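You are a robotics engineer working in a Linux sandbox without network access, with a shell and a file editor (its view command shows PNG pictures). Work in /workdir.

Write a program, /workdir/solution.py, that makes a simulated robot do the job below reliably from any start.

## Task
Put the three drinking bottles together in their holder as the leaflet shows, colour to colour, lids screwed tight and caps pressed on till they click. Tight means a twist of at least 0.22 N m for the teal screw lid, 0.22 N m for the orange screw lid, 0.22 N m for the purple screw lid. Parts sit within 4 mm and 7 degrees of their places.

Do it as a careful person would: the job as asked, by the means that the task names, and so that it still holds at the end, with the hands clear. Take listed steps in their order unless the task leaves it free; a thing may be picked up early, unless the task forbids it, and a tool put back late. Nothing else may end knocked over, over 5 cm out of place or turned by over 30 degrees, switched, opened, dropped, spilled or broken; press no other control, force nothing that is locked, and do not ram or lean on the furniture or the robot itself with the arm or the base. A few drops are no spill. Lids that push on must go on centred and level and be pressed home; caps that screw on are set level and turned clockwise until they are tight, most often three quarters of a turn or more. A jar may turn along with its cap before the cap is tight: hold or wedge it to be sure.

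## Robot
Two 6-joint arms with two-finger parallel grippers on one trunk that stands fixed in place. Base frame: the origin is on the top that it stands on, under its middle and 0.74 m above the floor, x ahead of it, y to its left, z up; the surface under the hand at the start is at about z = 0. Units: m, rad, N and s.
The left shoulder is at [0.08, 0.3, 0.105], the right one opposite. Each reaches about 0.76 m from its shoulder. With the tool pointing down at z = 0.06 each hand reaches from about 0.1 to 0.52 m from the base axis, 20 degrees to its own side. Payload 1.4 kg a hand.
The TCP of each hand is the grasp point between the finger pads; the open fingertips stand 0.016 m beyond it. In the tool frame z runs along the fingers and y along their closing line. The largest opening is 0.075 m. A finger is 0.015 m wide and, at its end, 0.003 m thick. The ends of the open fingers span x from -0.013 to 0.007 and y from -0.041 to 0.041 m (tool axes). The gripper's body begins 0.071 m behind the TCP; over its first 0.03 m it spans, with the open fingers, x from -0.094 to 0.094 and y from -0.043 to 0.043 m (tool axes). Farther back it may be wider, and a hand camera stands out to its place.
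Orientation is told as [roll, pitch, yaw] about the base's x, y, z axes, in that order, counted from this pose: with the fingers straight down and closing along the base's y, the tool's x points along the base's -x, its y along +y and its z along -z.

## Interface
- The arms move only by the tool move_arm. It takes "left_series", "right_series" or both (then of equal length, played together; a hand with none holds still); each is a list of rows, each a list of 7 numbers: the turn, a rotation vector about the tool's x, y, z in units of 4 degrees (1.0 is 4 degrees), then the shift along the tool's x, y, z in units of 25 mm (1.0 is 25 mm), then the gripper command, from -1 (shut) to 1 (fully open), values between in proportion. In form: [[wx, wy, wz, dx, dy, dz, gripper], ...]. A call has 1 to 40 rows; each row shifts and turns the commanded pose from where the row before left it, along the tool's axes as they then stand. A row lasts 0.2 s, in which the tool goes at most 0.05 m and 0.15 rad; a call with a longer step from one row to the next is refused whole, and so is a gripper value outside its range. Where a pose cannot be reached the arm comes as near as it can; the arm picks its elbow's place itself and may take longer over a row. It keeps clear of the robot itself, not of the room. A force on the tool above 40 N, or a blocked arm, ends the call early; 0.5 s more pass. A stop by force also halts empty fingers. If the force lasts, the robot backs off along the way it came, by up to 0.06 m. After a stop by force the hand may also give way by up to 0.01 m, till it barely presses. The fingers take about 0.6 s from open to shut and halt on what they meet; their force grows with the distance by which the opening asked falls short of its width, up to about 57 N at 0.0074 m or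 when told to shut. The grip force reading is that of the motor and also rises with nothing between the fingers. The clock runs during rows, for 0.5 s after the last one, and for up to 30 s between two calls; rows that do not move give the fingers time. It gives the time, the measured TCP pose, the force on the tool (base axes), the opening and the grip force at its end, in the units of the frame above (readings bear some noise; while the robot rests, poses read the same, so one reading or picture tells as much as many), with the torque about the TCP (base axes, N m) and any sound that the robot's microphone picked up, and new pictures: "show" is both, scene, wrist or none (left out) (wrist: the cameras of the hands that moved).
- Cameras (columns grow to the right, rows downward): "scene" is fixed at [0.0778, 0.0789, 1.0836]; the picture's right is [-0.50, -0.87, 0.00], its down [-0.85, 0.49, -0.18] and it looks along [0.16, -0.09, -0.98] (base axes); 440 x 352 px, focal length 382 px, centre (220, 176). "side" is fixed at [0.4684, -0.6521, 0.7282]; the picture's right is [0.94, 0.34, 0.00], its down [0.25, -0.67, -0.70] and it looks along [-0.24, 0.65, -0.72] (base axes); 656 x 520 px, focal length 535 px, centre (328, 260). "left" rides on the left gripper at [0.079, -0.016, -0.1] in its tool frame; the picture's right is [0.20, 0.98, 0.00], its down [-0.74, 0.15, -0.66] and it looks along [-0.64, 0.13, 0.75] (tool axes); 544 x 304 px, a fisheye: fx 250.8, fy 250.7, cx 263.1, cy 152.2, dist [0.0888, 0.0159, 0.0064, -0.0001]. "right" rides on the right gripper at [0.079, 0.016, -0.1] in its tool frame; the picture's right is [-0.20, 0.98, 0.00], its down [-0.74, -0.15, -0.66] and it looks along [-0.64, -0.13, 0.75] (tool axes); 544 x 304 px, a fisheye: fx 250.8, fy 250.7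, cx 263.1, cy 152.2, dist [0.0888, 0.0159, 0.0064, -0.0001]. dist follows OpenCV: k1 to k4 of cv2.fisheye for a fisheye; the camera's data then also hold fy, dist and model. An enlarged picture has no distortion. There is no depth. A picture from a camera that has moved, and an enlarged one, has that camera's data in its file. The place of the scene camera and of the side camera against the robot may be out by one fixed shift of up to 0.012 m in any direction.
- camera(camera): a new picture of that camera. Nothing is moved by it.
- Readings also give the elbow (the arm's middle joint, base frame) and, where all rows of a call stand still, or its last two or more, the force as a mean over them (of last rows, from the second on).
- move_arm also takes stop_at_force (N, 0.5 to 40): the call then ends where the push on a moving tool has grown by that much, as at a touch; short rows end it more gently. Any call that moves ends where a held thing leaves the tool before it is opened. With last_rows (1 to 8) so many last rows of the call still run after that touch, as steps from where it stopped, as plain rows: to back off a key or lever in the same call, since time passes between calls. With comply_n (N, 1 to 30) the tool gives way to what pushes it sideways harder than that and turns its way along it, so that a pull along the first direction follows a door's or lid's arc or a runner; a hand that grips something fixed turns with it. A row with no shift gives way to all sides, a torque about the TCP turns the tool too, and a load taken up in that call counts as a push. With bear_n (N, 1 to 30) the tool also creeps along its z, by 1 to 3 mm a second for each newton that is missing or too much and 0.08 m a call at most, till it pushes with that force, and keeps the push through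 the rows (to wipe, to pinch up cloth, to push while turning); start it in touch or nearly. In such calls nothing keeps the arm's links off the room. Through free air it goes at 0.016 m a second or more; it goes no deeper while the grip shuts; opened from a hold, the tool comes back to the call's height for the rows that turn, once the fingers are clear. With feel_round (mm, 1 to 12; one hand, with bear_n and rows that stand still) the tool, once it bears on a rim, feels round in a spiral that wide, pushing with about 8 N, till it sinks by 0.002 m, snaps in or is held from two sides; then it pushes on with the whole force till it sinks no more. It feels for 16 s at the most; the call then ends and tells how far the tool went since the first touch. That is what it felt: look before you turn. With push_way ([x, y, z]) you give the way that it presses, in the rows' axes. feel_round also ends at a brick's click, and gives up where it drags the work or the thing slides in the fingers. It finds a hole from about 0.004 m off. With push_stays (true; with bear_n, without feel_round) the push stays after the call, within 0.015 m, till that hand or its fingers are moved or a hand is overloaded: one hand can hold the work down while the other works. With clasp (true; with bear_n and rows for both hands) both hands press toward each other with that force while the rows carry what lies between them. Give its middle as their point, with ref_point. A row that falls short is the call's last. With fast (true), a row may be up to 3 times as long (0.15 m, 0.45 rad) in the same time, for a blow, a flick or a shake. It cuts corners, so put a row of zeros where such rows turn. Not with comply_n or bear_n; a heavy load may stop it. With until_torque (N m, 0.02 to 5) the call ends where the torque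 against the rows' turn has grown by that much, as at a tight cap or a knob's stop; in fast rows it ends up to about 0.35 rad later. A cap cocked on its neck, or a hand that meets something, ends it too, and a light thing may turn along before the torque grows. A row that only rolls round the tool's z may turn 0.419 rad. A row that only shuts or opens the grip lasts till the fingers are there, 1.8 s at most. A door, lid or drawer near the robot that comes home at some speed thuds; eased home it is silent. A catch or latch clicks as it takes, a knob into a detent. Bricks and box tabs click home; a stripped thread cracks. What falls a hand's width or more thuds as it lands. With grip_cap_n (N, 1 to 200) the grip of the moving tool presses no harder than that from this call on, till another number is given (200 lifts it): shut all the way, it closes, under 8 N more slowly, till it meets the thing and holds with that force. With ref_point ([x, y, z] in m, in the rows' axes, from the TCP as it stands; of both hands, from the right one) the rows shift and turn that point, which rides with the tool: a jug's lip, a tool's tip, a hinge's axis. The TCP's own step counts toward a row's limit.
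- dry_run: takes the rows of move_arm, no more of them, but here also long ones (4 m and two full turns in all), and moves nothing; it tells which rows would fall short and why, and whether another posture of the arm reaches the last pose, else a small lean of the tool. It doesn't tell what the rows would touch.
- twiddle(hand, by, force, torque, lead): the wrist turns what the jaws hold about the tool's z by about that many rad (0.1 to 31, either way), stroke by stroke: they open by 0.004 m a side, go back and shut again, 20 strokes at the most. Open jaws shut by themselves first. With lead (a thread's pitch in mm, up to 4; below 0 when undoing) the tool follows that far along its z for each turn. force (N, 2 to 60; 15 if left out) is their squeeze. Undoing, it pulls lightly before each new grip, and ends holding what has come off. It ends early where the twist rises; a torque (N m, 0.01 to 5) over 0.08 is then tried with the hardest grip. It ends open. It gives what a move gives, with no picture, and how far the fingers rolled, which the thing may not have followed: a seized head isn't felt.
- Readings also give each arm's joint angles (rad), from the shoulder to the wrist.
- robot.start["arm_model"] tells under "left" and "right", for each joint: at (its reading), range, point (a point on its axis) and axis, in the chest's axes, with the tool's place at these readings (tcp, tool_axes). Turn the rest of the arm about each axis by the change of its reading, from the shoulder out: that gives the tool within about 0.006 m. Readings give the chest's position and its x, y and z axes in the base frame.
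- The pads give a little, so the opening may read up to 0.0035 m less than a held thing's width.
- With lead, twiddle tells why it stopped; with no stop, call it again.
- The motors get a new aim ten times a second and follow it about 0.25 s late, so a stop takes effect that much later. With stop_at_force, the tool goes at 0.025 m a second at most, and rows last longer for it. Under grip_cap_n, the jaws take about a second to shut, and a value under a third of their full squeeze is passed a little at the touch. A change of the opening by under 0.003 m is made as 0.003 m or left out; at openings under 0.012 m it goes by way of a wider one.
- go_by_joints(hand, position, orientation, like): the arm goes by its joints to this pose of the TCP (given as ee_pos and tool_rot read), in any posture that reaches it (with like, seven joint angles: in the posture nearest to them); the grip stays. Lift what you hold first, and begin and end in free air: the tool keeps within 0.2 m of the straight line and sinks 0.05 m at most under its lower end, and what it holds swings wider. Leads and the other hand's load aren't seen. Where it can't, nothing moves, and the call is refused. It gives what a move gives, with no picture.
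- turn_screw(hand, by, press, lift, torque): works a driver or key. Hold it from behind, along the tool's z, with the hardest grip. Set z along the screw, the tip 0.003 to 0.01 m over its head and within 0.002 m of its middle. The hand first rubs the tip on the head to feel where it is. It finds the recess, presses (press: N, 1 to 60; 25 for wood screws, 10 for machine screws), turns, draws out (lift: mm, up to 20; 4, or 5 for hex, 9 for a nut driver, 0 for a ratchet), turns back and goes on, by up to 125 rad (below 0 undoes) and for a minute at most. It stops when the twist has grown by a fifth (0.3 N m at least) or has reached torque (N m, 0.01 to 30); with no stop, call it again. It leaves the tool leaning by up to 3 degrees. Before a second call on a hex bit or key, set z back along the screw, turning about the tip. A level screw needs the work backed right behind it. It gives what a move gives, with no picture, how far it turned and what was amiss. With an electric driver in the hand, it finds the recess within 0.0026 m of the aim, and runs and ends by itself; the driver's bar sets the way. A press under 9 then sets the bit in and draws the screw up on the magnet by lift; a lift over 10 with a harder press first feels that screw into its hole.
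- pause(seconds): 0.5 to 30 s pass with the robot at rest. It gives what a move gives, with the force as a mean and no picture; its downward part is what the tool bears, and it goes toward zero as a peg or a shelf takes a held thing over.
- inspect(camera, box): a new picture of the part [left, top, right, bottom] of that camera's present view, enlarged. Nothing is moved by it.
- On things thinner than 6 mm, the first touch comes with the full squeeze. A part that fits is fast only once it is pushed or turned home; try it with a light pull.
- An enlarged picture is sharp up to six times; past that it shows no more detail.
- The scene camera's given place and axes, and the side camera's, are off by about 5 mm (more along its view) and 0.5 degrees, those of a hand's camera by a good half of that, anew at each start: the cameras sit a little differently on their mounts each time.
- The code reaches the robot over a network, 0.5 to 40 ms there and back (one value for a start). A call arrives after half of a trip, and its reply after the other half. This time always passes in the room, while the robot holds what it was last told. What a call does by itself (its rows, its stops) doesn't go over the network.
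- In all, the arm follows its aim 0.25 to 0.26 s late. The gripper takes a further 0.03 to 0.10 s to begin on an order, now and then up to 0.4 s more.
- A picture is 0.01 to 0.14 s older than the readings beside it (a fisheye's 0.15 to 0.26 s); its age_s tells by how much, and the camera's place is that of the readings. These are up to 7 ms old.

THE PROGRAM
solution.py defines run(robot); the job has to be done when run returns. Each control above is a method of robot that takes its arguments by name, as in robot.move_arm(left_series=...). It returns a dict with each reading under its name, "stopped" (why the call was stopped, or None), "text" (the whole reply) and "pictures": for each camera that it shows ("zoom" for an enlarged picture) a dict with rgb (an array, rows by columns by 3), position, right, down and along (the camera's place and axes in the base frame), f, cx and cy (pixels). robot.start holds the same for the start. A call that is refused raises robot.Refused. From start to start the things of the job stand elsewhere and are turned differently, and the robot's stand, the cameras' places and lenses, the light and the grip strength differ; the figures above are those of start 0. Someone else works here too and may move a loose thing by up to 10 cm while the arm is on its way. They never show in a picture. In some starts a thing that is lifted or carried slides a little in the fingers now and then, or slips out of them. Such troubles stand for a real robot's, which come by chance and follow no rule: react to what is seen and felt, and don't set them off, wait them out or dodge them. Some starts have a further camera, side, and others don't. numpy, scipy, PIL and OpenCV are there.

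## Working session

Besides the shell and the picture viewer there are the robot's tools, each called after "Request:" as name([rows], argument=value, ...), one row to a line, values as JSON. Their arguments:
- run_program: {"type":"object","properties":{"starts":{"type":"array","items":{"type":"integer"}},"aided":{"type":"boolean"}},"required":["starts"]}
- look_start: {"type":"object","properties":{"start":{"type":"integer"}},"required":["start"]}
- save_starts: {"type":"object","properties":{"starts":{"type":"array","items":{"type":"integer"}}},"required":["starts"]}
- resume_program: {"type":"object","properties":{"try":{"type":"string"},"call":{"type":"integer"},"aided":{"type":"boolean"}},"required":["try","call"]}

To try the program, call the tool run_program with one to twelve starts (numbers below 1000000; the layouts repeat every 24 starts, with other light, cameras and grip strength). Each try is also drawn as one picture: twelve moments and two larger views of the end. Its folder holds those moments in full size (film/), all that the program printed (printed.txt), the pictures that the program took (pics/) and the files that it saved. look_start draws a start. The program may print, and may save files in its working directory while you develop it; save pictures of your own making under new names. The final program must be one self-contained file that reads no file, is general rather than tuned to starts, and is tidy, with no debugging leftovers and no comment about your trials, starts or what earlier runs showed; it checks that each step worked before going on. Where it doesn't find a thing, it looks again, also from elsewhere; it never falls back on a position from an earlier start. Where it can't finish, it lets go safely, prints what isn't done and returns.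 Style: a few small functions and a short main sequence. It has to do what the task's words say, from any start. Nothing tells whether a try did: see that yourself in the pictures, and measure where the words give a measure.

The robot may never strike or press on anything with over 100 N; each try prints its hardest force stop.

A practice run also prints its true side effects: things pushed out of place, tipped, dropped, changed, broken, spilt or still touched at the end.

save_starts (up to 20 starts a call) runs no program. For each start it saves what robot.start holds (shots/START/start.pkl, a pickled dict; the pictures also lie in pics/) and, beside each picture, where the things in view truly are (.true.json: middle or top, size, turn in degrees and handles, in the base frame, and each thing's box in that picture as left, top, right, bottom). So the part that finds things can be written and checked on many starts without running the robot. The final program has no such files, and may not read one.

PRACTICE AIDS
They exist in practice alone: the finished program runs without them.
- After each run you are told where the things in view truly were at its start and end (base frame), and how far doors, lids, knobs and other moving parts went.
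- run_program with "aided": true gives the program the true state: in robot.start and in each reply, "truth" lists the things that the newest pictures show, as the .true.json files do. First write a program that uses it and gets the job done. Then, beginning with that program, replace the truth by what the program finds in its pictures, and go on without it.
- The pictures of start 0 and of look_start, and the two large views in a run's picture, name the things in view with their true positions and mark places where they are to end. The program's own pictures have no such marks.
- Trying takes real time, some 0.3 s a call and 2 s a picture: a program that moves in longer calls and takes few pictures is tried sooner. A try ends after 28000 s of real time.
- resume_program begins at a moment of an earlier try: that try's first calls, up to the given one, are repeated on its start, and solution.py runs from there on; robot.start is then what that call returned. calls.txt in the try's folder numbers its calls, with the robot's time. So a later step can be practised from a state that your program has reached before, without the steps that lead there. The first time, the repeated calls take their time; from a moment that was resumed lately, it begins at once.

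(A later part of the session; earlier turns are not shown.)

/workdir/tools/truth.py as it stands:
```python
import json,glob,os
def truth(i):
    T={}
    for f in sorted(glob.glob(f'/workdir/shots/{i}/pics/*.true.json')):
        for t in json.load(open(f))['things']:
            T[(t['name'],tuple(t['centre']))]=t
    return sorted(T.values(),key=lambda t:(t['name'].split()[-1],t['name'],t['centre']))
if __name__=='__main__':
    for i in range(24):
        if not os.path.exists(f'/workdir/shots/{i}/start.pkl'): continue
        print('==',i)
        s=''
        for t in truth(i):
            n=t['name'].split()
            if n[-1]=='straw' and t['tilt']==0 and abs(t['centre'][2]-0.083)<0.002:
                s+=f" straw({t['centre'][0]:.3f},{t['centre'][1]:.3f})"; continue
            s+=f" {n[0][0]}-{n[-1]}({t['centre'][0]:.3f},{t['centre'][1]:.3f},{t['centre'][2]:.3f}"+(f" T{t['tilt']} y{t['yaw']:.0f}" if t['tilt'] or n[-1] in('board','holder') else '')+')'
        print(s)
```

```bash
cd /workdir && export OMP_NUM_THREADS=1 OPENBLAS_NUM_THREADS=1
(python dev/t_plan.py 4 28 7 31 16 40 8 3 2 26 14 > /tmp/o1.txt 2>&1 & python dev/t_plan.py 15 39 19 43 11 35 18 42 6 12 17 > /tmp/o2.txt 2>&1; wait); cat /tmp/o1.txt /tmp/o2.txt
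```

```text
Still running in the background as job /tmp/bash_jobs.1000/35dccb5eb8cf (pid 6282).
```

```bash
cat /tmp/o1.txt; echo ------; cat /tmp/o2.txt; cat /tmp/bash_jobs.1000/35dccb5eb8cf/stderr | tail
```

```text
4 H[0.34 0.11] pBl0.0 oBl0.0 (tBl via [0.22 0.15] z0 8.7) tBl6.5 Kl0.5 Kl0.6 Kl6.6 oLr0.2[l17] tLr0.5[l16] pLr1.7[l12] Sr0.9 Sr1.3 Sl1.7 pCl0.6 tCl0.8 oCl0.8 57s
28 H[0.34 0.11] pBl0.0 oBl0.0 tBl1.1 Kl0.5 Kl0.6 Kl8.0 oLr0.2[l17] tLr0.5[l16] (pLr via [0.23 0.1 ] z1 0.3) pLl0.3[l12] Sr0.9 Sr1.3 Sl1.7 pCl0.6 oCl0.6 tCl0.8 55s
7 H[0.29 0.21] pBl0.0 tBl0.0 oBl4.4 Kl0.2 Kl0.3 Kl5.0 pLr0.1[l16] oLr0.7[l16] (tLr via [0.15 0.08] z1 0.3) tLl0.3[l15] Sr0.9 Sr1.5 Sr3.0 pCl0.5 oCl0.5 tCl0.7 69s
31 H[0.29 0.21] pBl0.0 tBl0.0 oBl2.8 Kl0.2 Kl0.3 Kl3.5 pLr0.1[l16] oLl0.7[l16] (tLr via [0.15 0.08] z1 0.3) tLl0.3[l15] Sr0.9 Sr1.5 Sr3.0 pCl0.5 oCl0.5 tCl0.6 63s
16 H[0.34 0.21] tBl0.0 oBl0.1 (pBl via [0.23 0.2 ] z0 3.0) pBl0.7 Kl0.3 Kl0.6 (Kl via [ 0.16 -0.16] z0 4.1) Kr0.9 pLr0.1[l16] oLl0.4[l16] tLl0.6[l16] Sr0.8 Sr0.8 Sr2.0 tCl0.5 pCl0.6 oCl1.4 52s
40 H[0.34 0.21] tBl0.0 oBl0.1 pBl1.2 Kl0.3 Kl0.6 Kl2.0 pLl0.1[l16] oLl0.4[l16] tLl0.6[l16] Sr0.7 Sr0.8 Sr2.0 tCl0.5 pCl0.6 oCl1.4 39s
8 H[0.34 0.01] pBl0.0 oBl0.0 tBl0.0 Kl0.4 Kl0.6 Kl2.6 pLr0.2[r16] tLr0.2[l17] oLr0.2[l12] Sr0.9 Sr0.9 Sr0.9 oCr0.8 pCr2.4 (tCr via [ 0.17 -0.15] z1 0.6) tCl0.6 55s
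3 H[0.34 0.01] oBl0.0 pBl0.0 tBl1.1 Kr0.2 Kl0.2 Kl0.5 tLr0.2[l17] oLr0.3[l12] pLr0.1[r16] Sr0.9 Sr0.9 Sr1.3 oCl0.6 pCr0.7 tCr2.1 38s
2 H[0.34 0.06] tBl0.0 pBl0.0 oBl4.3 Kr0.2 Kl0.3 Kl0.4 pLr0.2[r15] tLr0.2[l16] (oLr via [ 0.17 -0.15] z1 0.4) oLl0.3[l16] Sl0.9 Sr0.9 Sr0.9 oCl0.6 pCr0.6 tCl1.9 50s
26 H[0.34 0.06] tBl0.0 pBl0.0 oBl8.4 Kr0.2 Kl0.3 Kl0.5 pLr0.1[r15] tLr0.2[l16] oLr3.2[l16] Sl0.9 Sr0.9 Sl0.9 oCl0.6 pCr0.6 tCr1.5 48s
14 H[0.34 0.11] tBl0.0 oBl0.1 (pBl via [0.12 0.12] z0 4.2) pBl1.9 Kl0.2 Kl0.5 Kl0.5 tLr0.1[l16] pLr0.1[l12] oLr0.1[l17] Sr0.8 Sr0.9 Sr1.0 pCr0.8 oCl0.8 (tCr via [0.23 0.1 ] z1 0.8) tCl0.5 81s
------
15 H[ 0.34 -0.09] oBl0.0 tBl0.0 pBl0.1 Kr0.4 Kl0.4 (Kl via [0.2  0.14] z0 3.2) Kl1.0 tLr0.1[r12] oLr0.2[r17] pLr0.1[r16] Sl1.0 Sr2.2 Sr2.2 oCr0.7 pCr0.8 tCr14.1 50s
39 H[ 0.34 -0.09] tBl0.0 oBl0.0 pBl0.1 Kr0.4 Kl0.5 Kl1.8 tLr0.1[r12] oLr0.2[r17] pLr0.1[r16] Sl1.0 Sr2.2 Sr2.2 pCr0.5 oCr0.7 tCr14.4 48s
19 H[0.29 0.11] oBl0.0 tBl0.0 (pBl via [0.1 0.1] z0 2.8) pBr0.7 Kl0.3 Kl0.9 Kl2.0 pLl0.2[l17] oLr0.2[l16] tLl0.5[l16] Sr0.9 Sr0.9 Sr1.3 tCl0.5 pCl0.6 oCr11.1 70s
43 H[0.29 0.11] tBl0.0 oBl0.0 pBl1.3 Kl0.3 Kl1.0 (Kl via [0.12 0.09] z0 3.3) Kl1.2 pLl0.2[l17] oLr0.2[l16] tLr0.5[l16] Sr0.9 Sr0.9 Sr1.3 tCl0.5 pCl0.6 oCr10.2 64s
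11 H[0.34 0.11] tBl0.0 oBl0.0 pBl5.2 Kl0.2 Kl0.5 Kl0.5 oLr0.1[l17] pLr0.1[l12] tLl0.1[l16] Sr1.3 Sr1.3 Sr2.6 pCl0.6 tCl1.0 oCl1.9 47s
35 H[0.34 0.11] oBl0.0 tBl0.1 (pBl via [0.22 0.15] z0 8.9) pBl6.6 Kl0.2 Kl0.5 Kl0.5 pLl0.1[l12] tLl0.1[l16] oLr0.1[l17] Sr1.3 Sr1.3 Sr2.6 pCl0.6 tCl1.0 oCl2.0 50s
18 H[0.34 0.06] tBl0.0 oBl0.0 pBl0.8 Kr0.2 Kl0.2 Kl0.4 oLr0.1[l16] tLr0.1[l16] pLr0.1[r15] Sr0.9 Sr0.9 Sr1.0 pCl0.7 tCl0.8 oCr0.8 41s
42 H[0.34 0.06] tBl0.0 oBl0.0 (pBl via [0.09 0.05] z0 2.7) pBr0.7 Kr0.2 Kl0.2 Kl0.4 tLr0.1[l16] pLr0.1[r15] oLr0.1[l16] Sr0.9 Sr0.9 Sr0.9 pCl0.7 tCl0.8 oCr0.8 48s
6 H[ 0.34 -0.09] oBl0.0 tBl0.0 pBl0.1 Kr0.2 Kr0.2 Kl0.2 tLr0.2[r12] pLr0.1[r16] oLr0.3[r17] Sl1.5 Sr1.7 Sr1.7 pCr0.5 oCr0.7 tCr3.2 43s
12 H[ 0.34 -0.09] oBl0.0 tBl0.0 pBl0.1 Kl0.3 Kr0.3 Kr0.3 pLr0.1[r16] oLr0.2[r17] tLr0.9[r12] Sr1.1 Sr1.6 Sr2.1 pCr0.6 tCr0.6 oCr0.8 43s
17 H[ 0.34 -0.09] tBl0.0 oBl0.0 pBl0.1 Kr0.2 Kr0.2 Kl0.2 pLr0.1[r16] tLr0.1[r12] oLr1.8[r17] Sr1.0 Sr1.3 Sr1.8 pCr0.6 oCr0.7 tCr0.9 42s
```

```bash
cd /workdir; wc -l src/*; cat src/p1*.py src/p2*.py src/p3*.py
```

```text
  171 src/p1_geometry.py
  203 src/p2_shapes.py
  212 src/p3_arm.py
  365 src/p4_vision.py
   81 src/p5_plan.py
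  176 src/p6_world.py
  145 src/p7_grasp.py
  262 src/p8_skills.py
  105 src/p9_main.py
 1720 total
"""Put three drinking bottles together in their holder.

Outline models of the parts are fitted to the pictures. One Kalman filter keeps the places of the parts
together with the errors of the arms and cameras, so every look also calibrates the robot. Grasps and paths
are searched against that model, and every step is looked at before the next one begins.
Units are m, rad and N; poses are 4 x 4 matrices, and a part's z axis runs from its foot to its top.
"""
import collections
import contextlib
import functools
import itertools

import cv2
import numpy as np
from numpy.linalg import inv, norm, solve
from scipy.sparse.csgraph import dijkstra
from scipy.spatial.distance import cdist
from scipy.spatial.transform import Rotation

X, Y, Z = np.eye(3)
MM, DEG = 1e-3, np.pi / 180


class Trouble(Exception):
    """A step did not work out; the caller looks again and tries anew."""


# ---------------------------------------------------------------------------------------------- geometry

def unit(v):
    return v / (norm(v, axis=-1, keepdims=True) + 1e-12)


def pose(shift=(0, 0, 0), turn=(0, 0, 0)):
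    """Poses from shifts and rotation vectors."""
    shift, turn = np.broadcast_arrays(np.array(shift, float), np.array(turn, float))
    T = np.zeros(shift.shape[:-1] + (4, 4))
    T[..., :3, :3] = Rotation.from_rotvec(turn.reshape(-1, 3).copy()).as_matrix().reshape(shift.shape + (3,))
    T[..., :3, 3], T[..., 3, 3] = shift, 1
    return T


def spin(axis, angle):
    return pose(turn=np.multiply.outer(angle, axis))


def slide(axis, length):
    return pose(np.multiply.outer(length, axis))


def step_between(a, b):
    """Shift and rotation vector, in a's axes, that lead from pose a to pose b."""
    T = inv(a) @ b
    return np.r_[T[:3, 3], Rotation.from_matrix(T[:3, :3]).as_rotvec()]


def stepped(T, step):
    return T @ pose(step[..., :3], step[..., 3:])


def carry(T, points):
    return points @ T[..., :3, :3].swapaxes(-1, -2) + T[..., None, :3, 3]


def adjoint(T):
    R = T[:3, :3]
    return np.block([[R, np.cross(T[:3, 3], R, axis=0)], [np.zeros((3, 3)), R]])


def spun_like(T, like):
    """Pose T, spun about its own z axis so that it is turned as nearly as can be like another."""
    R = T[:3, :3].T @ like[:3, :3]
    return T @ spin(Z, np.arctan2(R[1, 0] - R[0, 1], R[0, 0] + R[1, 1]))


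def angle_between(a, b):
    return np.arccos(np.clip((unit(a) * unit(b)).sum(-1), -1, 1))


def grid(*axes):
    return np.stack(np.meshgrid(*axes, indexing="ij"), -1).reshape(-1, len(axes))


def spread(shift, turn):
    """Standard deviations of a pose, given in mm and degrees."""
    return np.r_[np.ones(3) * shift * MM, np.ones(3) * turn * DEG]


def around(count):
    return (np.arange(count) + 0.5) * 2 * np.pi / count


def radial(angle):
    return np.stack([np.cos(angle), np.sin(angle), np.zeros_like(angle)], -1)


# ---------------------------------------------------------------------------------------------- belief

class Belief:
    """Joint covariance of the small errors of all frames, six numbers each."""

    def __init__(self):
        self.frames, self.P = [], np.zeros((0, 0))

    def add(self, frame):
        self.frames.append(frame)
        self.P = np.pad(self.P, (0, 6))
        return slice(len(self.P) - 6, len(self.P))

    def update(self, H, information, pull):
        """Kalman step in information form for a measurement of H times the errors."""
        gain = self.P @ H.T @ inv(np.eye(len(H)) + information @ H @ self.P @ H.T)
        self.P -= gain @ information @ H @ self.P
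        self.P = (self.P + self.P.T) / 2
        for frame, step in zip(self.frames, (gain @ pull).reshape(-1, 6)):
            frame.correct(step)

    def measure(self, H, value, sigma):
        self.update(H, np.diag(sigma ** -2.0), value / sigma ** 2)


class Frame:
    """An uncertain pose that rides on a parent frame, or on the table if it has none."""

    def __init__(self, belief, local, sigma, parent=None):
        self.belief, self.local, self.parent = belief, local, parent
        self.slot = belief.add(self)
        self.loosen(sigma)

    def pose(self):
        return self.parent.pose() @ self.local if self.parent else self.local

    def rides_on(self, frame):
        return self.parent is frame or self.parent is not None and self.parent.rides_on(frame)

    def correct(self, step):
        self.local = stepped(self.local, step)

    def own_jacobian(self):
        return adjoint(self.pose())

    def jacobian(self):
        """How the frame moves, as a twist in base axes, with each error in the belief."""
        J = self.parent.jacobian() if self.parent else np.zeros((6, len(self.belief.P)))
        J[:, self.slot] += self.own_jacobian()
        return J

    def jacobian_against(self, other):
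        return adjoint(inv(self.pose())) @ (self.jacobian() - (other.jacobian() if other else 0))

    def loosen(self, sigma, keep=1.0):
        P = self.belief.P
        P[self.slot] *= keep
        P[:, self.slot] *= keep
        P[self.slot, self.slot] += np.diag(sigma ** 2)

    def loosen_in(self, axes, sigma):
        """Add doubt that is given in the axes of another pose."""
        A = adjoint(inv(self.pose()) @ axes)
        self.belief.P[self.slot, self.slot] += A * sigma ** 2 @ A.T

    def attach(self, parent):
        """Ride on another frame from now on, without moving."""
        F = np.eye(len(self.belief.P))
        F[self.slot] = self.jacobian_against(parent)
        self.belief.P = F @ self.belief.P @ F.T
        self.local, self.parent = inv(parent.pose()) @ self.pose() if parent else self.pose(), parent

    def reset(self, local, sigma, parent=None):
        self.local, self.parent = local, parent
        self.loosen(sigma, keep=0)

# ---------------------------------------------------------------------------------------------- shapes

class Shape:
    """A solid in its own axes. Its marks are surface points by paint, where None is the part's own paint."""

    def hides(self, points, eye):
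        """Which of the points this solid hides from the eye."""
        way = unit(eye - points)
        along = ((self.middle - points) * way).sum(1)
        half = np.sqrt(np.maximum(self.reach ** 2 + along ** 2 - ((self.middle - points) ** 2).sum(1), 0))
        first, last = np.maximum(along - half, 0.5 * MM), np.minimum(along + half, norm(eye - points, axis=1))
        hidden = (half > 0) & (last > first)
        depth = first[hidden, None] + (last - first)[hidden, None] * np.linspace(0, 1, 48) ** 1.5
        samples = points[hidden, None] + way[hidden, None] * depth[..., None]
        hidden[hidden] = (self.distance(samples) < -0.3 * MM).any(1)
        return hidden


class Turned(Shape):
    """A round part. Its profile lists radius and height in mm, and whether a crease shows there."""
    CELL = 0.25 * MM

    def __init__(self, profile, rings, **other_rings):
        profile = np.array(profile, float)
        self.corners, self.creased = profile[:, :2] * MM, profile[:, 2] > 0
        self.marks = {paint: np.vstack([r * radial(around(12)) + h * Z for r, h in group]) * MM
                      for paint, group in {None: rings, **other_rings}.items()}
        self.sides = np.roll(self.corners, -1, 0) - self.corners
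        self.normals = unit(self.sides[:, ::-1] * [1, -1])
        self.radius, self.height = self.corners.max(0)
        self.middle, self.reach = Z * self.height / 2, np.hypot(self.radius, self.height / 2)
        solid = np.zeros((int(self.height / self.CELL) + 200, int(self.radius / self.CELL) + 100), np.uint8)
        cv2.fillPoly(solid, [np.round((self.corners / self.CELL + [-0.5, 99.5]) * 8).astype(np.int32)], 1, shift=3)
        outside, inside = (cv2.distanceTransform(m, cv2.DIST_L2, 5) for m in (1 - solid, solid))
        self.field = (outside - inside + solid) * self.CELL

    def distance(self, points):
        row, column = points[..., 2] / self.CELL + 100, np.hypot(points[..., 0], points[..., 1]) / self.CELL
        i, j = np.clip(row, 0, len(self.field) - 1), np.minimum(column, self.field.shape[1] - 1)
        return self.field[i.astype(int), j.astype(int)] + np.hypot(row - i, column - j) * self.CELL

    def bulk(self, points):
        """Roughly the distance from the part, were it solid."""
        return np.maximum(norm(points[:, :2], axis=1) - self.radius, np.abs(points[:, 2] - self.height / 2) - self.height / 2)

    def edges(self, eye, spacing):
        """Points, directions and group numbers of the outlines and creases that the eye sees."""
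        out, facing, rows = np.hypot(*eye[:2]), np.arctan2(eye[1], eye[0]), []
        for k, ((r, h), side, normal) in enumerate(zip(self.corners, self.sides, self.normals)):
            if r > 0:
                angle = around(max(10, int(2 * np.pi * r / spacing)))
                sight = np.c_[out * np.cos(angle) - r, np.full(len(angle), eye[2] - h)]
                below, above = sight @ self.normals[k - 1] > 0, sight @ normal > 0
                rows += [(r, h, a, 0, 1, 0, k) for a in angle[(below != above) | (below & self.creased[k])]]
            count = int(norm(side) / spacing + 0.3)
            grazing = (normal[0] * r - normal[1] * (eye[2] - h)) / (normal[0] * out + 1e-9)
            if normal[0] > 0.3 and abs(grazing) < 0.98:
                rows += [(*(r, h) + side * (i + 0.5) / count, way * np.arccos(grazing), way * side[0], 0,
                          way * side[1], k + 50) for i in range(count) for way in (1, -1)]
        r, h, angle, outward, along, upward, group = np.array(rows).T[..., None]
        spoke = radial(angle[:, 0] + facing)
        points = spoke * r + Z * h
        seen = ~self.hides(points, eye)
        return points[seen], unit(spoke * outward + np.cross(Z, spoke) * along + Z * upward)[seen], group[seen, 0]

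    def hull(self):
        """Balls that stand for the part while it is carried."""
        heights = np.linspace(3 * MM, self.height - 3 * MM, int(self.height / 0.015) + 2)
        ring = radial(around(int(self.radius / 0.0025) + 1)) * (self.radius - 3 * MM)
        points = (ring + heights[:, None, None] * Z).reshape(-1, 3)
        return np.c_[points, np.full(len(points), 3 * MM)]


class Block(Shape):
    """A box that stands on its origin, with more lines (lists of points) drawn on it."""

    def __init__(self, size, lines, marks, **other_marks):
        self.half, self.marks = np.array(size) / 2, {None: marks, **other_marks}
        self.middle, self.reach, self.radius = Z * self.half[2], norm(self.half), self.half[0]
        top = rectangle(0, 0, *self.half[:2], size[2])
        self.lines = [top, *lines] + [np.array([corner, corner * [1, 1, 0]]) for corner in top[:4]]

    def distance(self, points):
        beyond = np.abs(points - self.middle) - self.half
        return norm(np.maximum(beyond, 0), axis=-1) + np.minimum(beyond.max(-1), 0)

    bulk = distance

    def hull(self):
        return np.c_[self.middle + self.half * grid(*[(-1, 1)] * 3), np.zeros(8)]

    def edges(self, eye, spacing):
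        rows = []
        for k, line in enumerate(self.lines):
            run = np.r_[0, np.cumsum(norm(np.diff(line, axis=0), axis=1))]
            at = np.arange(spacing / 2, run[-1], spacing)
            here, ahead = (np.stack([np.interp(at + d, run, c) for c in line.T], 1) for d in (0, 1e-5))
            rows.append(np.c_[here, unit(ahead - here), np.full(len(at), k)])
        rows = np.vstack(rows)
        rows = rows[~self.hides(rows[:, :3], eye)]
        return rows[:, :3], rows[:, 3:6], rows[:, 6]


def rectangle(x, y, half_x, half_y, z):
    return [x, y, z] + np.array([(1, 1, 0), (-1, 1, 0), (-1, -1, 0), (1, -1, 0), (1, 1, 0)]) * [half_x, half_y, 0]


def circle(x, y, radius, z):
    return [x, y, z] + radius * radial(np.linspace(0, 2 * np.pi, 73))


COLOURS = ("teal", "orange", "purple")
POCKETS = {colour: np.array([0.0085, y, 0]) for colour, y in zip(COLOURS, (0.087, 0, -0.087))}
SHAPES = {
    "bottle": Turned([(0, 0, 0), (26.7, 0, 1), (29, 2.5, 0), (29, 91, 0), (27.5, 95, 0), (25.3, 97.7, 0),
                      (23.7, 99.3, 1), (23.7, 112.5, 0), (23.1, 114, 1), (21.7, 114, 1), (21.7, 99, 0), (26, 94, 0),
                      (26, 4, 0), (0, 4, 0)], [(29, 10), (29, 35), (29, 60), (29, 85), (27.5, 95), (15, 0), (15, 4)]),
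    "basket": Turned([(0, 0, 0), (9, 0, 1), (20.3, 14, 1), (20.3, 62, 0), (23.8, 62, 1), (23.8, 64.5, 1),
                      (20.4, 64.5, 1), (20.4, 74, 1), (17.8, 74, 1), (17.8, 15, 0), (8, 3, 0), (0, 3, 0)],
                     [(15, 7), (20.3, 17), (20.3, 38), (20.3, 58), (22, 64.5), (19.1, 74)]),
    "lid": Turned([(24.5, 0, 1), (28.4, 0, 1), (28.5, 25.4, 0), (26.1, 29, 1), (16, 29, 1), (16, 35, 1), (15, 36, 1),
                   (6.3, 36, 1), (4.5, 34.2, 1), (4.5, 26, 1), (24.5, 26, 0)],
                  [(28.5, 8), (28.5, 20), (22, 29), (11, 36), (15, 26)]),
    "straw": Turned([(0, 0, 0), (3, 0, 0), (4, 3, 0), (4, 128, 0), (7, 128, 1), (7, 145.5, 0), (5.5, 150, 1),
                     (2.4, 150, 1), (2.4, 140, 0), (0, 140, 0)], [(4, 70), (4, 90), (4, 110)]),
    "sleeved straw": Turned([(0, 0, 0), (7, 0, 1), (7, 46, 1), (4, 46, 1), (4, 128, 0), (7, 128, 1), (7, 145.5, 0),
                             (5.5, 150, 1), (2.4, 150, 1), (2.4, 140, 0), (0, 140, 0)],
                            [(4, 70), (4, 90), (4, 110)], dark=[(7, 15), (7, 35)]),
    "sleeve": Turned([(0, 0, 0), (7, 0, 1), (7, 46, 1), (4.7, 46, 1), (4.7, 1, 0), (0, 1, 0)], [(7, 15), (7, 35)]),
    "cap": Turned([(16.3, 0, 1), (19.5, 0, 1), (19.5, 32, 1), (16, 36, 1), (0, 36, 0), (0, 33, 0), (16.3, 33, 0)],
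                  [(19.5, 8), (19.5, 24), (11, 36), (8, 33)]),
    "cup": Turned([(0, 0, 0), (24, 0, 1), (24, 42, 1), (21.5, 42, 1), (21.5, 1, 0), (0, 1, 0)], [(24, 20), (22.7, 42), (21.5, 30)]),
    "holder": Block((0.104, 0.27, 0.034), [circle(x, y, 0.03, 0.034) for x, y, _ in POCKETS.values()]
                    + [rectangle(-0.0405, y, 0.0115, 0.0215, 0.034)[[3, 0, 1]] for _, y, _ in POCKETS.values()],
                    grid((-0.04, 0, 0.042), (-0.125, -0.043, 0.043, 0.125), [0.034]),
                    **{colour: grid((-0.046, -0.035), (y - 0.013, y, y + 0.013), [0.034])
                       for colour, (_, y, _) in POCKETS.items()}),
    "leaflet": Block((0.305, 0.43, 0.004), [], None),
    "next bench": Block((0.7, 0.3, 0.1), [], None),
    "next job": Block((0.1, 0.3, 0.52), [], None),
}

# In the leaflet's order: what each part sits on and how high over that one's foot. Then how far over this
# place the part is still clear of everything, where the close fit begins, where the fingers leave it, and
# how far off centre it may come in.
Seat = collections.namedtuple("Seat", "on height clear fit leave play")
SEATS = {"bottle": Seat("holder", 0.008, 0.026, 0.026, 0, 0.001),
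         "basket": Seat("bottle", 0.052, 0.062, 0.058, 0.016, 0.002),
         "lid": Seat("bottle", 0.103, 0.023, 0.0135, 0.009, 0.0008),
         "straw": Seat("lid", -0.092, 0.128, 0.128, 0, 0.0008),
         "cap": Seat("lid", 0.029, 0.029, 0.007, 0.001, 0.001)}


class Thing(Frame):
    """Something on the table. It is no obstacle and hides nothing until it has been found."""

    def __init__(self, belief, kind, colour=None):
        super().__init__(belief, pose(), spread(0, 0))
        self.kind, self.colour, self.shape = kind, colour, SHAPES["sleeved straw" if kind == "straw" else kind]
        self.name = f"{colour} {kind}" if colour else kind
        self.paint = colour or {"holder": "wood", "cup": "dark", "sleeve": "dark"}.get(kind, "white")
        self.found, self.trust, self.looks, self.mishaps = False, 0, 0, 0

    def middle(self):
        return carry(self.pose(), self.shape.middle[None])[0]

    def hull(self):
        return carry(self.pose(), self.shape.hull()[:, :3])

    def jolt(self, size):
        """Allow that it has slid in the fingers, or that it or what it sits in has been nudged."""
        if isinstance(self.parent, Thing):
            self.parent.jolt(min(size, 3))
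            self.loosen(size ** 2 * spread(0.1, 0.2))
        elif self.parent:
            self.loosen_in(self.parent.pose(), size * spread([1, 0.1, 1], [0.2, 1.4, 0.2]))
        else:
            lean = 0.5 * (self.kind != "holder")
            self.loosen_in(pose(self.middle()), size * spread([1, 1, lean / 2], [lean, lean, 0.5]))

    def doubt(self):
        """Allow that it, or what it sits in, has been moved."""
        if isinstance(self.parent, Thing):
            return self.parent.doubt()
        self.trust, self.looks = min(self.trust, 0.1), 0
        self.jolt(8)


class Place:
    """Where a part of one kind belongs at the bottle of one colour, once the place before it is done."""

    def __init__(self, kind, colour, seat, before):
        self.colour, self.name, self.seat, self.before = colour, f"{kind} ({colour})", seat, before
        self.local = pose(POCKETS[colour] * (kind == "bottle") + SEATS[kind].height * Z)
        self.part, self.done = None, False

    def pose(self, above=0):
        return self.seat.pose() @ self.local @ slide(Z, above)

    def is_open(self):
        return not self.done and (self.before is None or self.before.done)


# ---------------------------------------------------------------------------------------------- arms

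UPPER_ARM, FOREARM, FOREARM_BEND, WRIST = 0.264, 0.2523, 0.2402, 0.074
TOOL = np.array([0.044, 0, 0.1663])
LINKS = [(np.zeros(3), Z), (0.02 * X, Y), (UPPER_ARM * Z, Y),
         (FOREARM * (np.cos(FOREARM_BEND) * Z - np.sin(FOREARM_BEND) * X), Y), (WRIST * Z, X), (np.zeros(3), Z)]
LOWEST = np.array([-2.4, -1.45, 0.45, -1.45, -1.3, -2.0])
HIGHEST = np.array([2.4, 1.95, 2.9, 1.5, 1.3, 2.0])
STIFFNESS = np.array([80, 80, 80, 10, 10, 10])
HOME = np.array([0, 0.45, 1.31, 1.4, 0, 0])
DOWN = spin(Y, np.pi)
WIDE, MOST_GIVE = 0.075, 0.125
PLAY = spread(0.7, 0.2)
# Balls (x, y, z, radius) for the scene camera's pole and the feet of the arms, and the room round the feet
# that the robot keeps its hands out of.
POLE = np.array([(0, 0, 0, 0.055), (0, 0, 0.05, 0.05)] + [(-z / 3, 0, z, 0.03) for z in np.arange(0.09, 0.7, 0.04)])
POSTS = np.vstack([POLE, [(0.06, y, z, 0.042) for y in (-0.3, 0.3) for z in (0.02, 0.06, 0.1)]])
ROUND_FEET = np.array([(0.06, foot + y, z, radius) for foot in (-0.3, 0.3) for y, z, radius in (
    (0, 0.092, 0.073), (0, 0.025, 0.052), (-0.075, 0, 0.071), (0.075, 0, 0.071))])


def finger_balls():
    """Balls (x, y, z, radius in the tool's axes) that fill one finger, its pad at y = 0."""
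    balls = []
    for z in (13.5, 9, 4, -2, -9, -17, -26, -36, -47, -59):
        radius = np.interp(z, (-62, 0, 16), (13.5, 3.8, 2))
        back = np.interp(z, (-58, -40, -20, 0, 15), (-94, -50, -28, -14, -6))
        across = np.linspace(6 - radius, back + radius, int((6 - back - 2 * radius) / (1.6 * radius)) + 2)
        balls += [(x, radius, z, radius) for x in across]
    return np.array(balls) * MM


def link_balls(side):
    """For each frame of the arm from the shoulder on, the balls that ride on it."""
    upper = [(0, 0, z, 42) for z in (70, 120, 170, 220, 264)]
    fore = [(-x, 0, z, 38) for x, z in ((55, 30), (60, 80), (60, 130), (60, 180), (60, 240))]
    wrist = [(0, 0, 35, 36), (-45, 0, 74, 38), (-75, 0, 74, 38)]
    hand = [(x, y, -81, 15) for x in (-84, -64, -44, -24, -4) for y in (-32, -11, 11, 32)]
    hand += [(-84, 0, -108, 24)] + [(-44, 0, z, 33) for z in (-112, -140, -168)]
    hand += [(88, -17 * side, -111, 21)] + [(x, -10 * side, -131 + x / 5, 11) for x in (0, 20, 40, 60)]
    return [(frame, np.array(balls) * MM) for frame, balls in ((1, upper), (2, fore), (3, wrist), (6, hand))]


FINGER = finger_balls()


def frame_of(picture):
    T = pose(picture["position"])
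    T[:3, :3] = Rotation.from_matrix(np.array([picture["right"], picture["down"], picture["along"]]).T).as_matrix()
    return T


class Arm(Frame):
    """One arm. Its six errors are those of the joint readings; the tool and the camera ride on it."""

    def __init__(self, belief, robot, name):
        self.robot, self.name, self.side = robot, name, 1 if name == "left" else -1
        self.foot = np.array([0.06, 0.3 * self.side, 0.105])
        self.links, self.load, self.tries, self.sounds, self.gape = link_balls(self.side), None, 0, "", WIDE
        self.q, self.offset, self.parked = HOME, np.zeros(6), np.array([1.3 * self.side, -0.65, 1.75, 1.4, 0, 0])
        super().__init__(belief, None, np.array([0.6, 0.6, 0.6, 2.6, 2.6, 2.6]) * DEG,
                         Frame(belief, pose(), spread(20, 0)))
        self.tool = Frame(belief, pose(), PLAY, self)
        belief.measure(self.jacobian_against(None)[:3], np.zeros(3), np.full(3, 1.5 * MM))
        self.read(robot.start)
        self.opening, self.aim = min(self.width, WIDE), self.reading
        self.mount = inv(self.reading) @ frame_of(robot.start["pictures"][name])
        self.camera = Frame(belief, self.mount, spread(2.5, 0.3), self.tool)

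    def frames(self, q):
        T, frames = pose(self.foot), []
        for k, (shift, axis) in enumerate(LINKS):
            T = T @ pose(shift, q[..., k, None] * axis)
            frames.append(T)
        return frames + [T @ pose(TOOL)]

    def inverse(self, T):
        """Joint angles of the ideal arm for tool poses; NaN where it is too short."""
        x, y, z = np.moveaxis(T[..., :3, 3] - T[..., :3, :3] @ TOOL - self.foot, -1, 0)
        swing = np.arctan2(y, x)
        M = spin(Z, -swing) @ T
        pitch = np.arctan2(M[..., 0, 2], M[..., 2, 2]) % (2 * np.pi)
        out, up = np.hypot(x, y) - 0.02 - WRIST * np.sin(pitch), z - WRIST * np.cos(pitch)
        cosine = (out ** 2 + up ** 2 - UPPER_ARM ** 2 - FOREARM ** 2) / (2 * UPPER_ARM * FOREARM)
        bend = np.arccos(np.where(np.abs(cosine) <= 1, cosine, np.nan))
        shoulder = np.arctan2(out, up) - np.arctan2(FOREARM * np.sin(bend), UPPER_ARM + FOREARM * cosine)
        return np.stack([swing, shoulder, bend + FOREARM_BEND, pitch - shoulder - bend - FOREARM_BEND,
                         -np.arcsin(np.clip(M[..., 1, 2], -1, 1)), np.arctan2(M[..., 1, 0], M[..., 1, 1])], -1)

    def joints_for(self, T):
        """The joint readings at which the tool truly stands at these poses."""
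        return self.inverse(inv(self.parent.local) @ T @ inv(self.tool.local)) - self.offset

    def tool_at(self, q):
        return self.parent.local @ self.frames(q + self.offset)[-1] @ self.tool.local

    def pose(self):
        return self.parent.local @ self.frames(self.q + self.offset)[-1]

    def correct(self, step):
        self.offset = self.offset + step

    def own_jacobian(self):
        frames = self.frames(self.q + self.offset)
        return np.stack([adjoint(self.parent.local @ T)[:, 3:] @ axis for T, (_, axis) in zip(frames, LINKS)], 1)

    def settle_at(self, q):
        """Take new joint angles; what was learnt of the play at the old ones fades."""
        keep = np.exp(-norm(q - self.q) / 0.7)
        self.tool.local = stepped(pose(), keep * step_between(pose(), self.tool.local))
        self.tool.loosen(PLAY * np.sqrt(1 - keep ** 2), keep)
        self.q = q

    def read(self, reply):
        self.reply, self.width = reply, reply[f"{self.name}_grip_width"]
        self.sounds += str(reply.get("heard", ""))
        turned = Rotation.from_euler("xyz", reply[f"{self.name}_tool_rot"]).as_rotvec()
        self.reading = pose(reply[f"{self.name}_ee_pos"], turned) @ DOWN
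        self.settle_at(self.inverse(self.reading))

    def balls(self, q, width, load=None):
        """Centres and radii of the balls that fill the arm; a load is a shape and its pose in the tool."""
        finger = FINGER + [0, width / 2, 0, 0]
        parts = self.links + [(6, finger), (6, finger * [1, -1, 1, 1])]
        if load:
            hull = load[0].hull()
            parts.append((6, np.c_[carry(load[1], hull[:, :3]), hull[:, 3]]))
        frames = self.frames(q + self.offset)
        frames[6] = frames[6] @ self.tool.local
        centres = [carry(self.parent.local @ frames[k], balls[:, :3]) for k, balls in parts]
        return np.concatenate(centres, -2), np.concatenate([balls[:, 3] for _, balls in parts])

    def carried(self):
        return self.load and (self.load.shape, self.load.local)

    def strained(self, q, push):
        """The aim at which the springy joints, held at q, push with this force and torque (base axes)."""
        frames = self.frames(q + self.offset)
        axes = np.stack([T[..., :3, :3] @ axis for T, (_, axis) in zip(frames, LINKS)], -2)
        arms = np.stack([frames[-1][..., :3, 3] - T[..., :3, 3] for T in frames[:-1]], -2)
        return q + (np.cross(axes, arms) @ push[:3] + axes @ push[3:]) / STIFFNESS

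    def follow(self, path, rest=1, push=None):
        """Move through these joint angles and then stand still for some rows.

        In touch with something, push is the force and torque to keep up on the way. In free air it is None,
        and the move makes up for the lag that the joints' friction and the load have left.
        """
        if push is not None:
            path = [self.strained(q, push) for q in path]
        poses, rows = [self.aim] + [self.frames(q)[-1] for q in path], []
        for a, b in zip(poses, poses[1:]):
            step = step_between(a, b)
            count = int(max(norm(step[:3]) / 0.048, norm(step[3:]) / 0.145)) + 1
            between = stepped(a, np.linspace(0, 1, count + 1)[:, None] * step)
            rows += [step_between(c, d) for c, d in zip(between, between[1:])]
        rows = [[*row[3:] / (4 * DEG), *row[:3] / 0.025, 2 * self.opening / WIDE - 1]
                for row in rows + [np.zeros(6)] * rest]
        for k in range(0, len(rows), 40):
            self.read(self.robot.move_arm(**{f"{self.name}_series": np.array(rows[k:k + 40]).tolist()}))
            if self.reply["stopped"]:
                break
        self.aim = self.reading if push is None or self.reply["stopped"] else poses[-1]
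        if push is None and norm(step_between(self.reading, poses[-1])[:3]) > 0.025:
            return self.reply["stopped"] or "it fell short"
        return self.reply["stopped"]

    def sweep(self, a, b, spacing):
        """Joint angles from a to b, at which the tool is about that far apart."""
        frames = self.frames(np.linspace(a, b, 5))[-1]
        steps = np.array([step_between(c, d) for c, d in zip(frames, frames[1:])])
        length = np.maximum(norm(steps[:, :3], axis=1), norm(steps[:, 3:], axis=1) / 3).max() * 4
        return np.linspace(a, b, int(length / spacing) + 2)[1:]

    def glide(self, goal, spacing=0.02, push=None):
        """Move the tool along a straight line to a true pose."""
        start = self.tool.pose()
        step = step_between(start, goal)
        count = int(max(norm(step[:3]), norm(step[3:]) / 3) / spacing) + 1
        path = self.joints_for(stepped(start, np.linspace(0, 1, count + 1)[1:, None] * step))
        if not np.all(slack(path) > -0.05):
            raise Trouble(f"the {self.name} arm cannot follow a straight line")
        return self.follow(path, push=push)

    def settle_on(self, goal):
        """Correct what is left of a move, till the tool is close to a true pose."""
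        for _ in range(3):
            if 1.8 * MM < norm(step_between(self.tool.pose(), goal)[:3]) < 12 * MM:
                self.glide(goal)
        if norm(step_between(self.tool.pose(), goal)[:3]) > 6 * MM:
            raise Trouble(f"the {self.name} hand does not get to its aim")

    def set_fingers(self, opening):
        self.opening, self.gape = opening, opening or self.gape
        self.follow([], push=downward(0))

    def give(self, q, force):
        """How far the aim must lie from the tool for a downward push, as a share of what the arm allows."""
        aim = self.strained(q, downward(force))
        give = norm(self.tool_at(aim)[..., :3, 3] - self.tool_at(q)[..., :3, 3], axis=-1) / MOST_GIVE
        return np.where(slack(aim) > -0.05, give, np.inf)


def downward(force):
    return np.r_[-force * Z, 0, 0, 0]


def slack(q):
    """How far joint angles are from their limits; negative beyond them or out of reach."""
    return np.nan_to_num(np.minimum(q - LOWEST, HIGHEST - q).min(-1), nan=-1)
```

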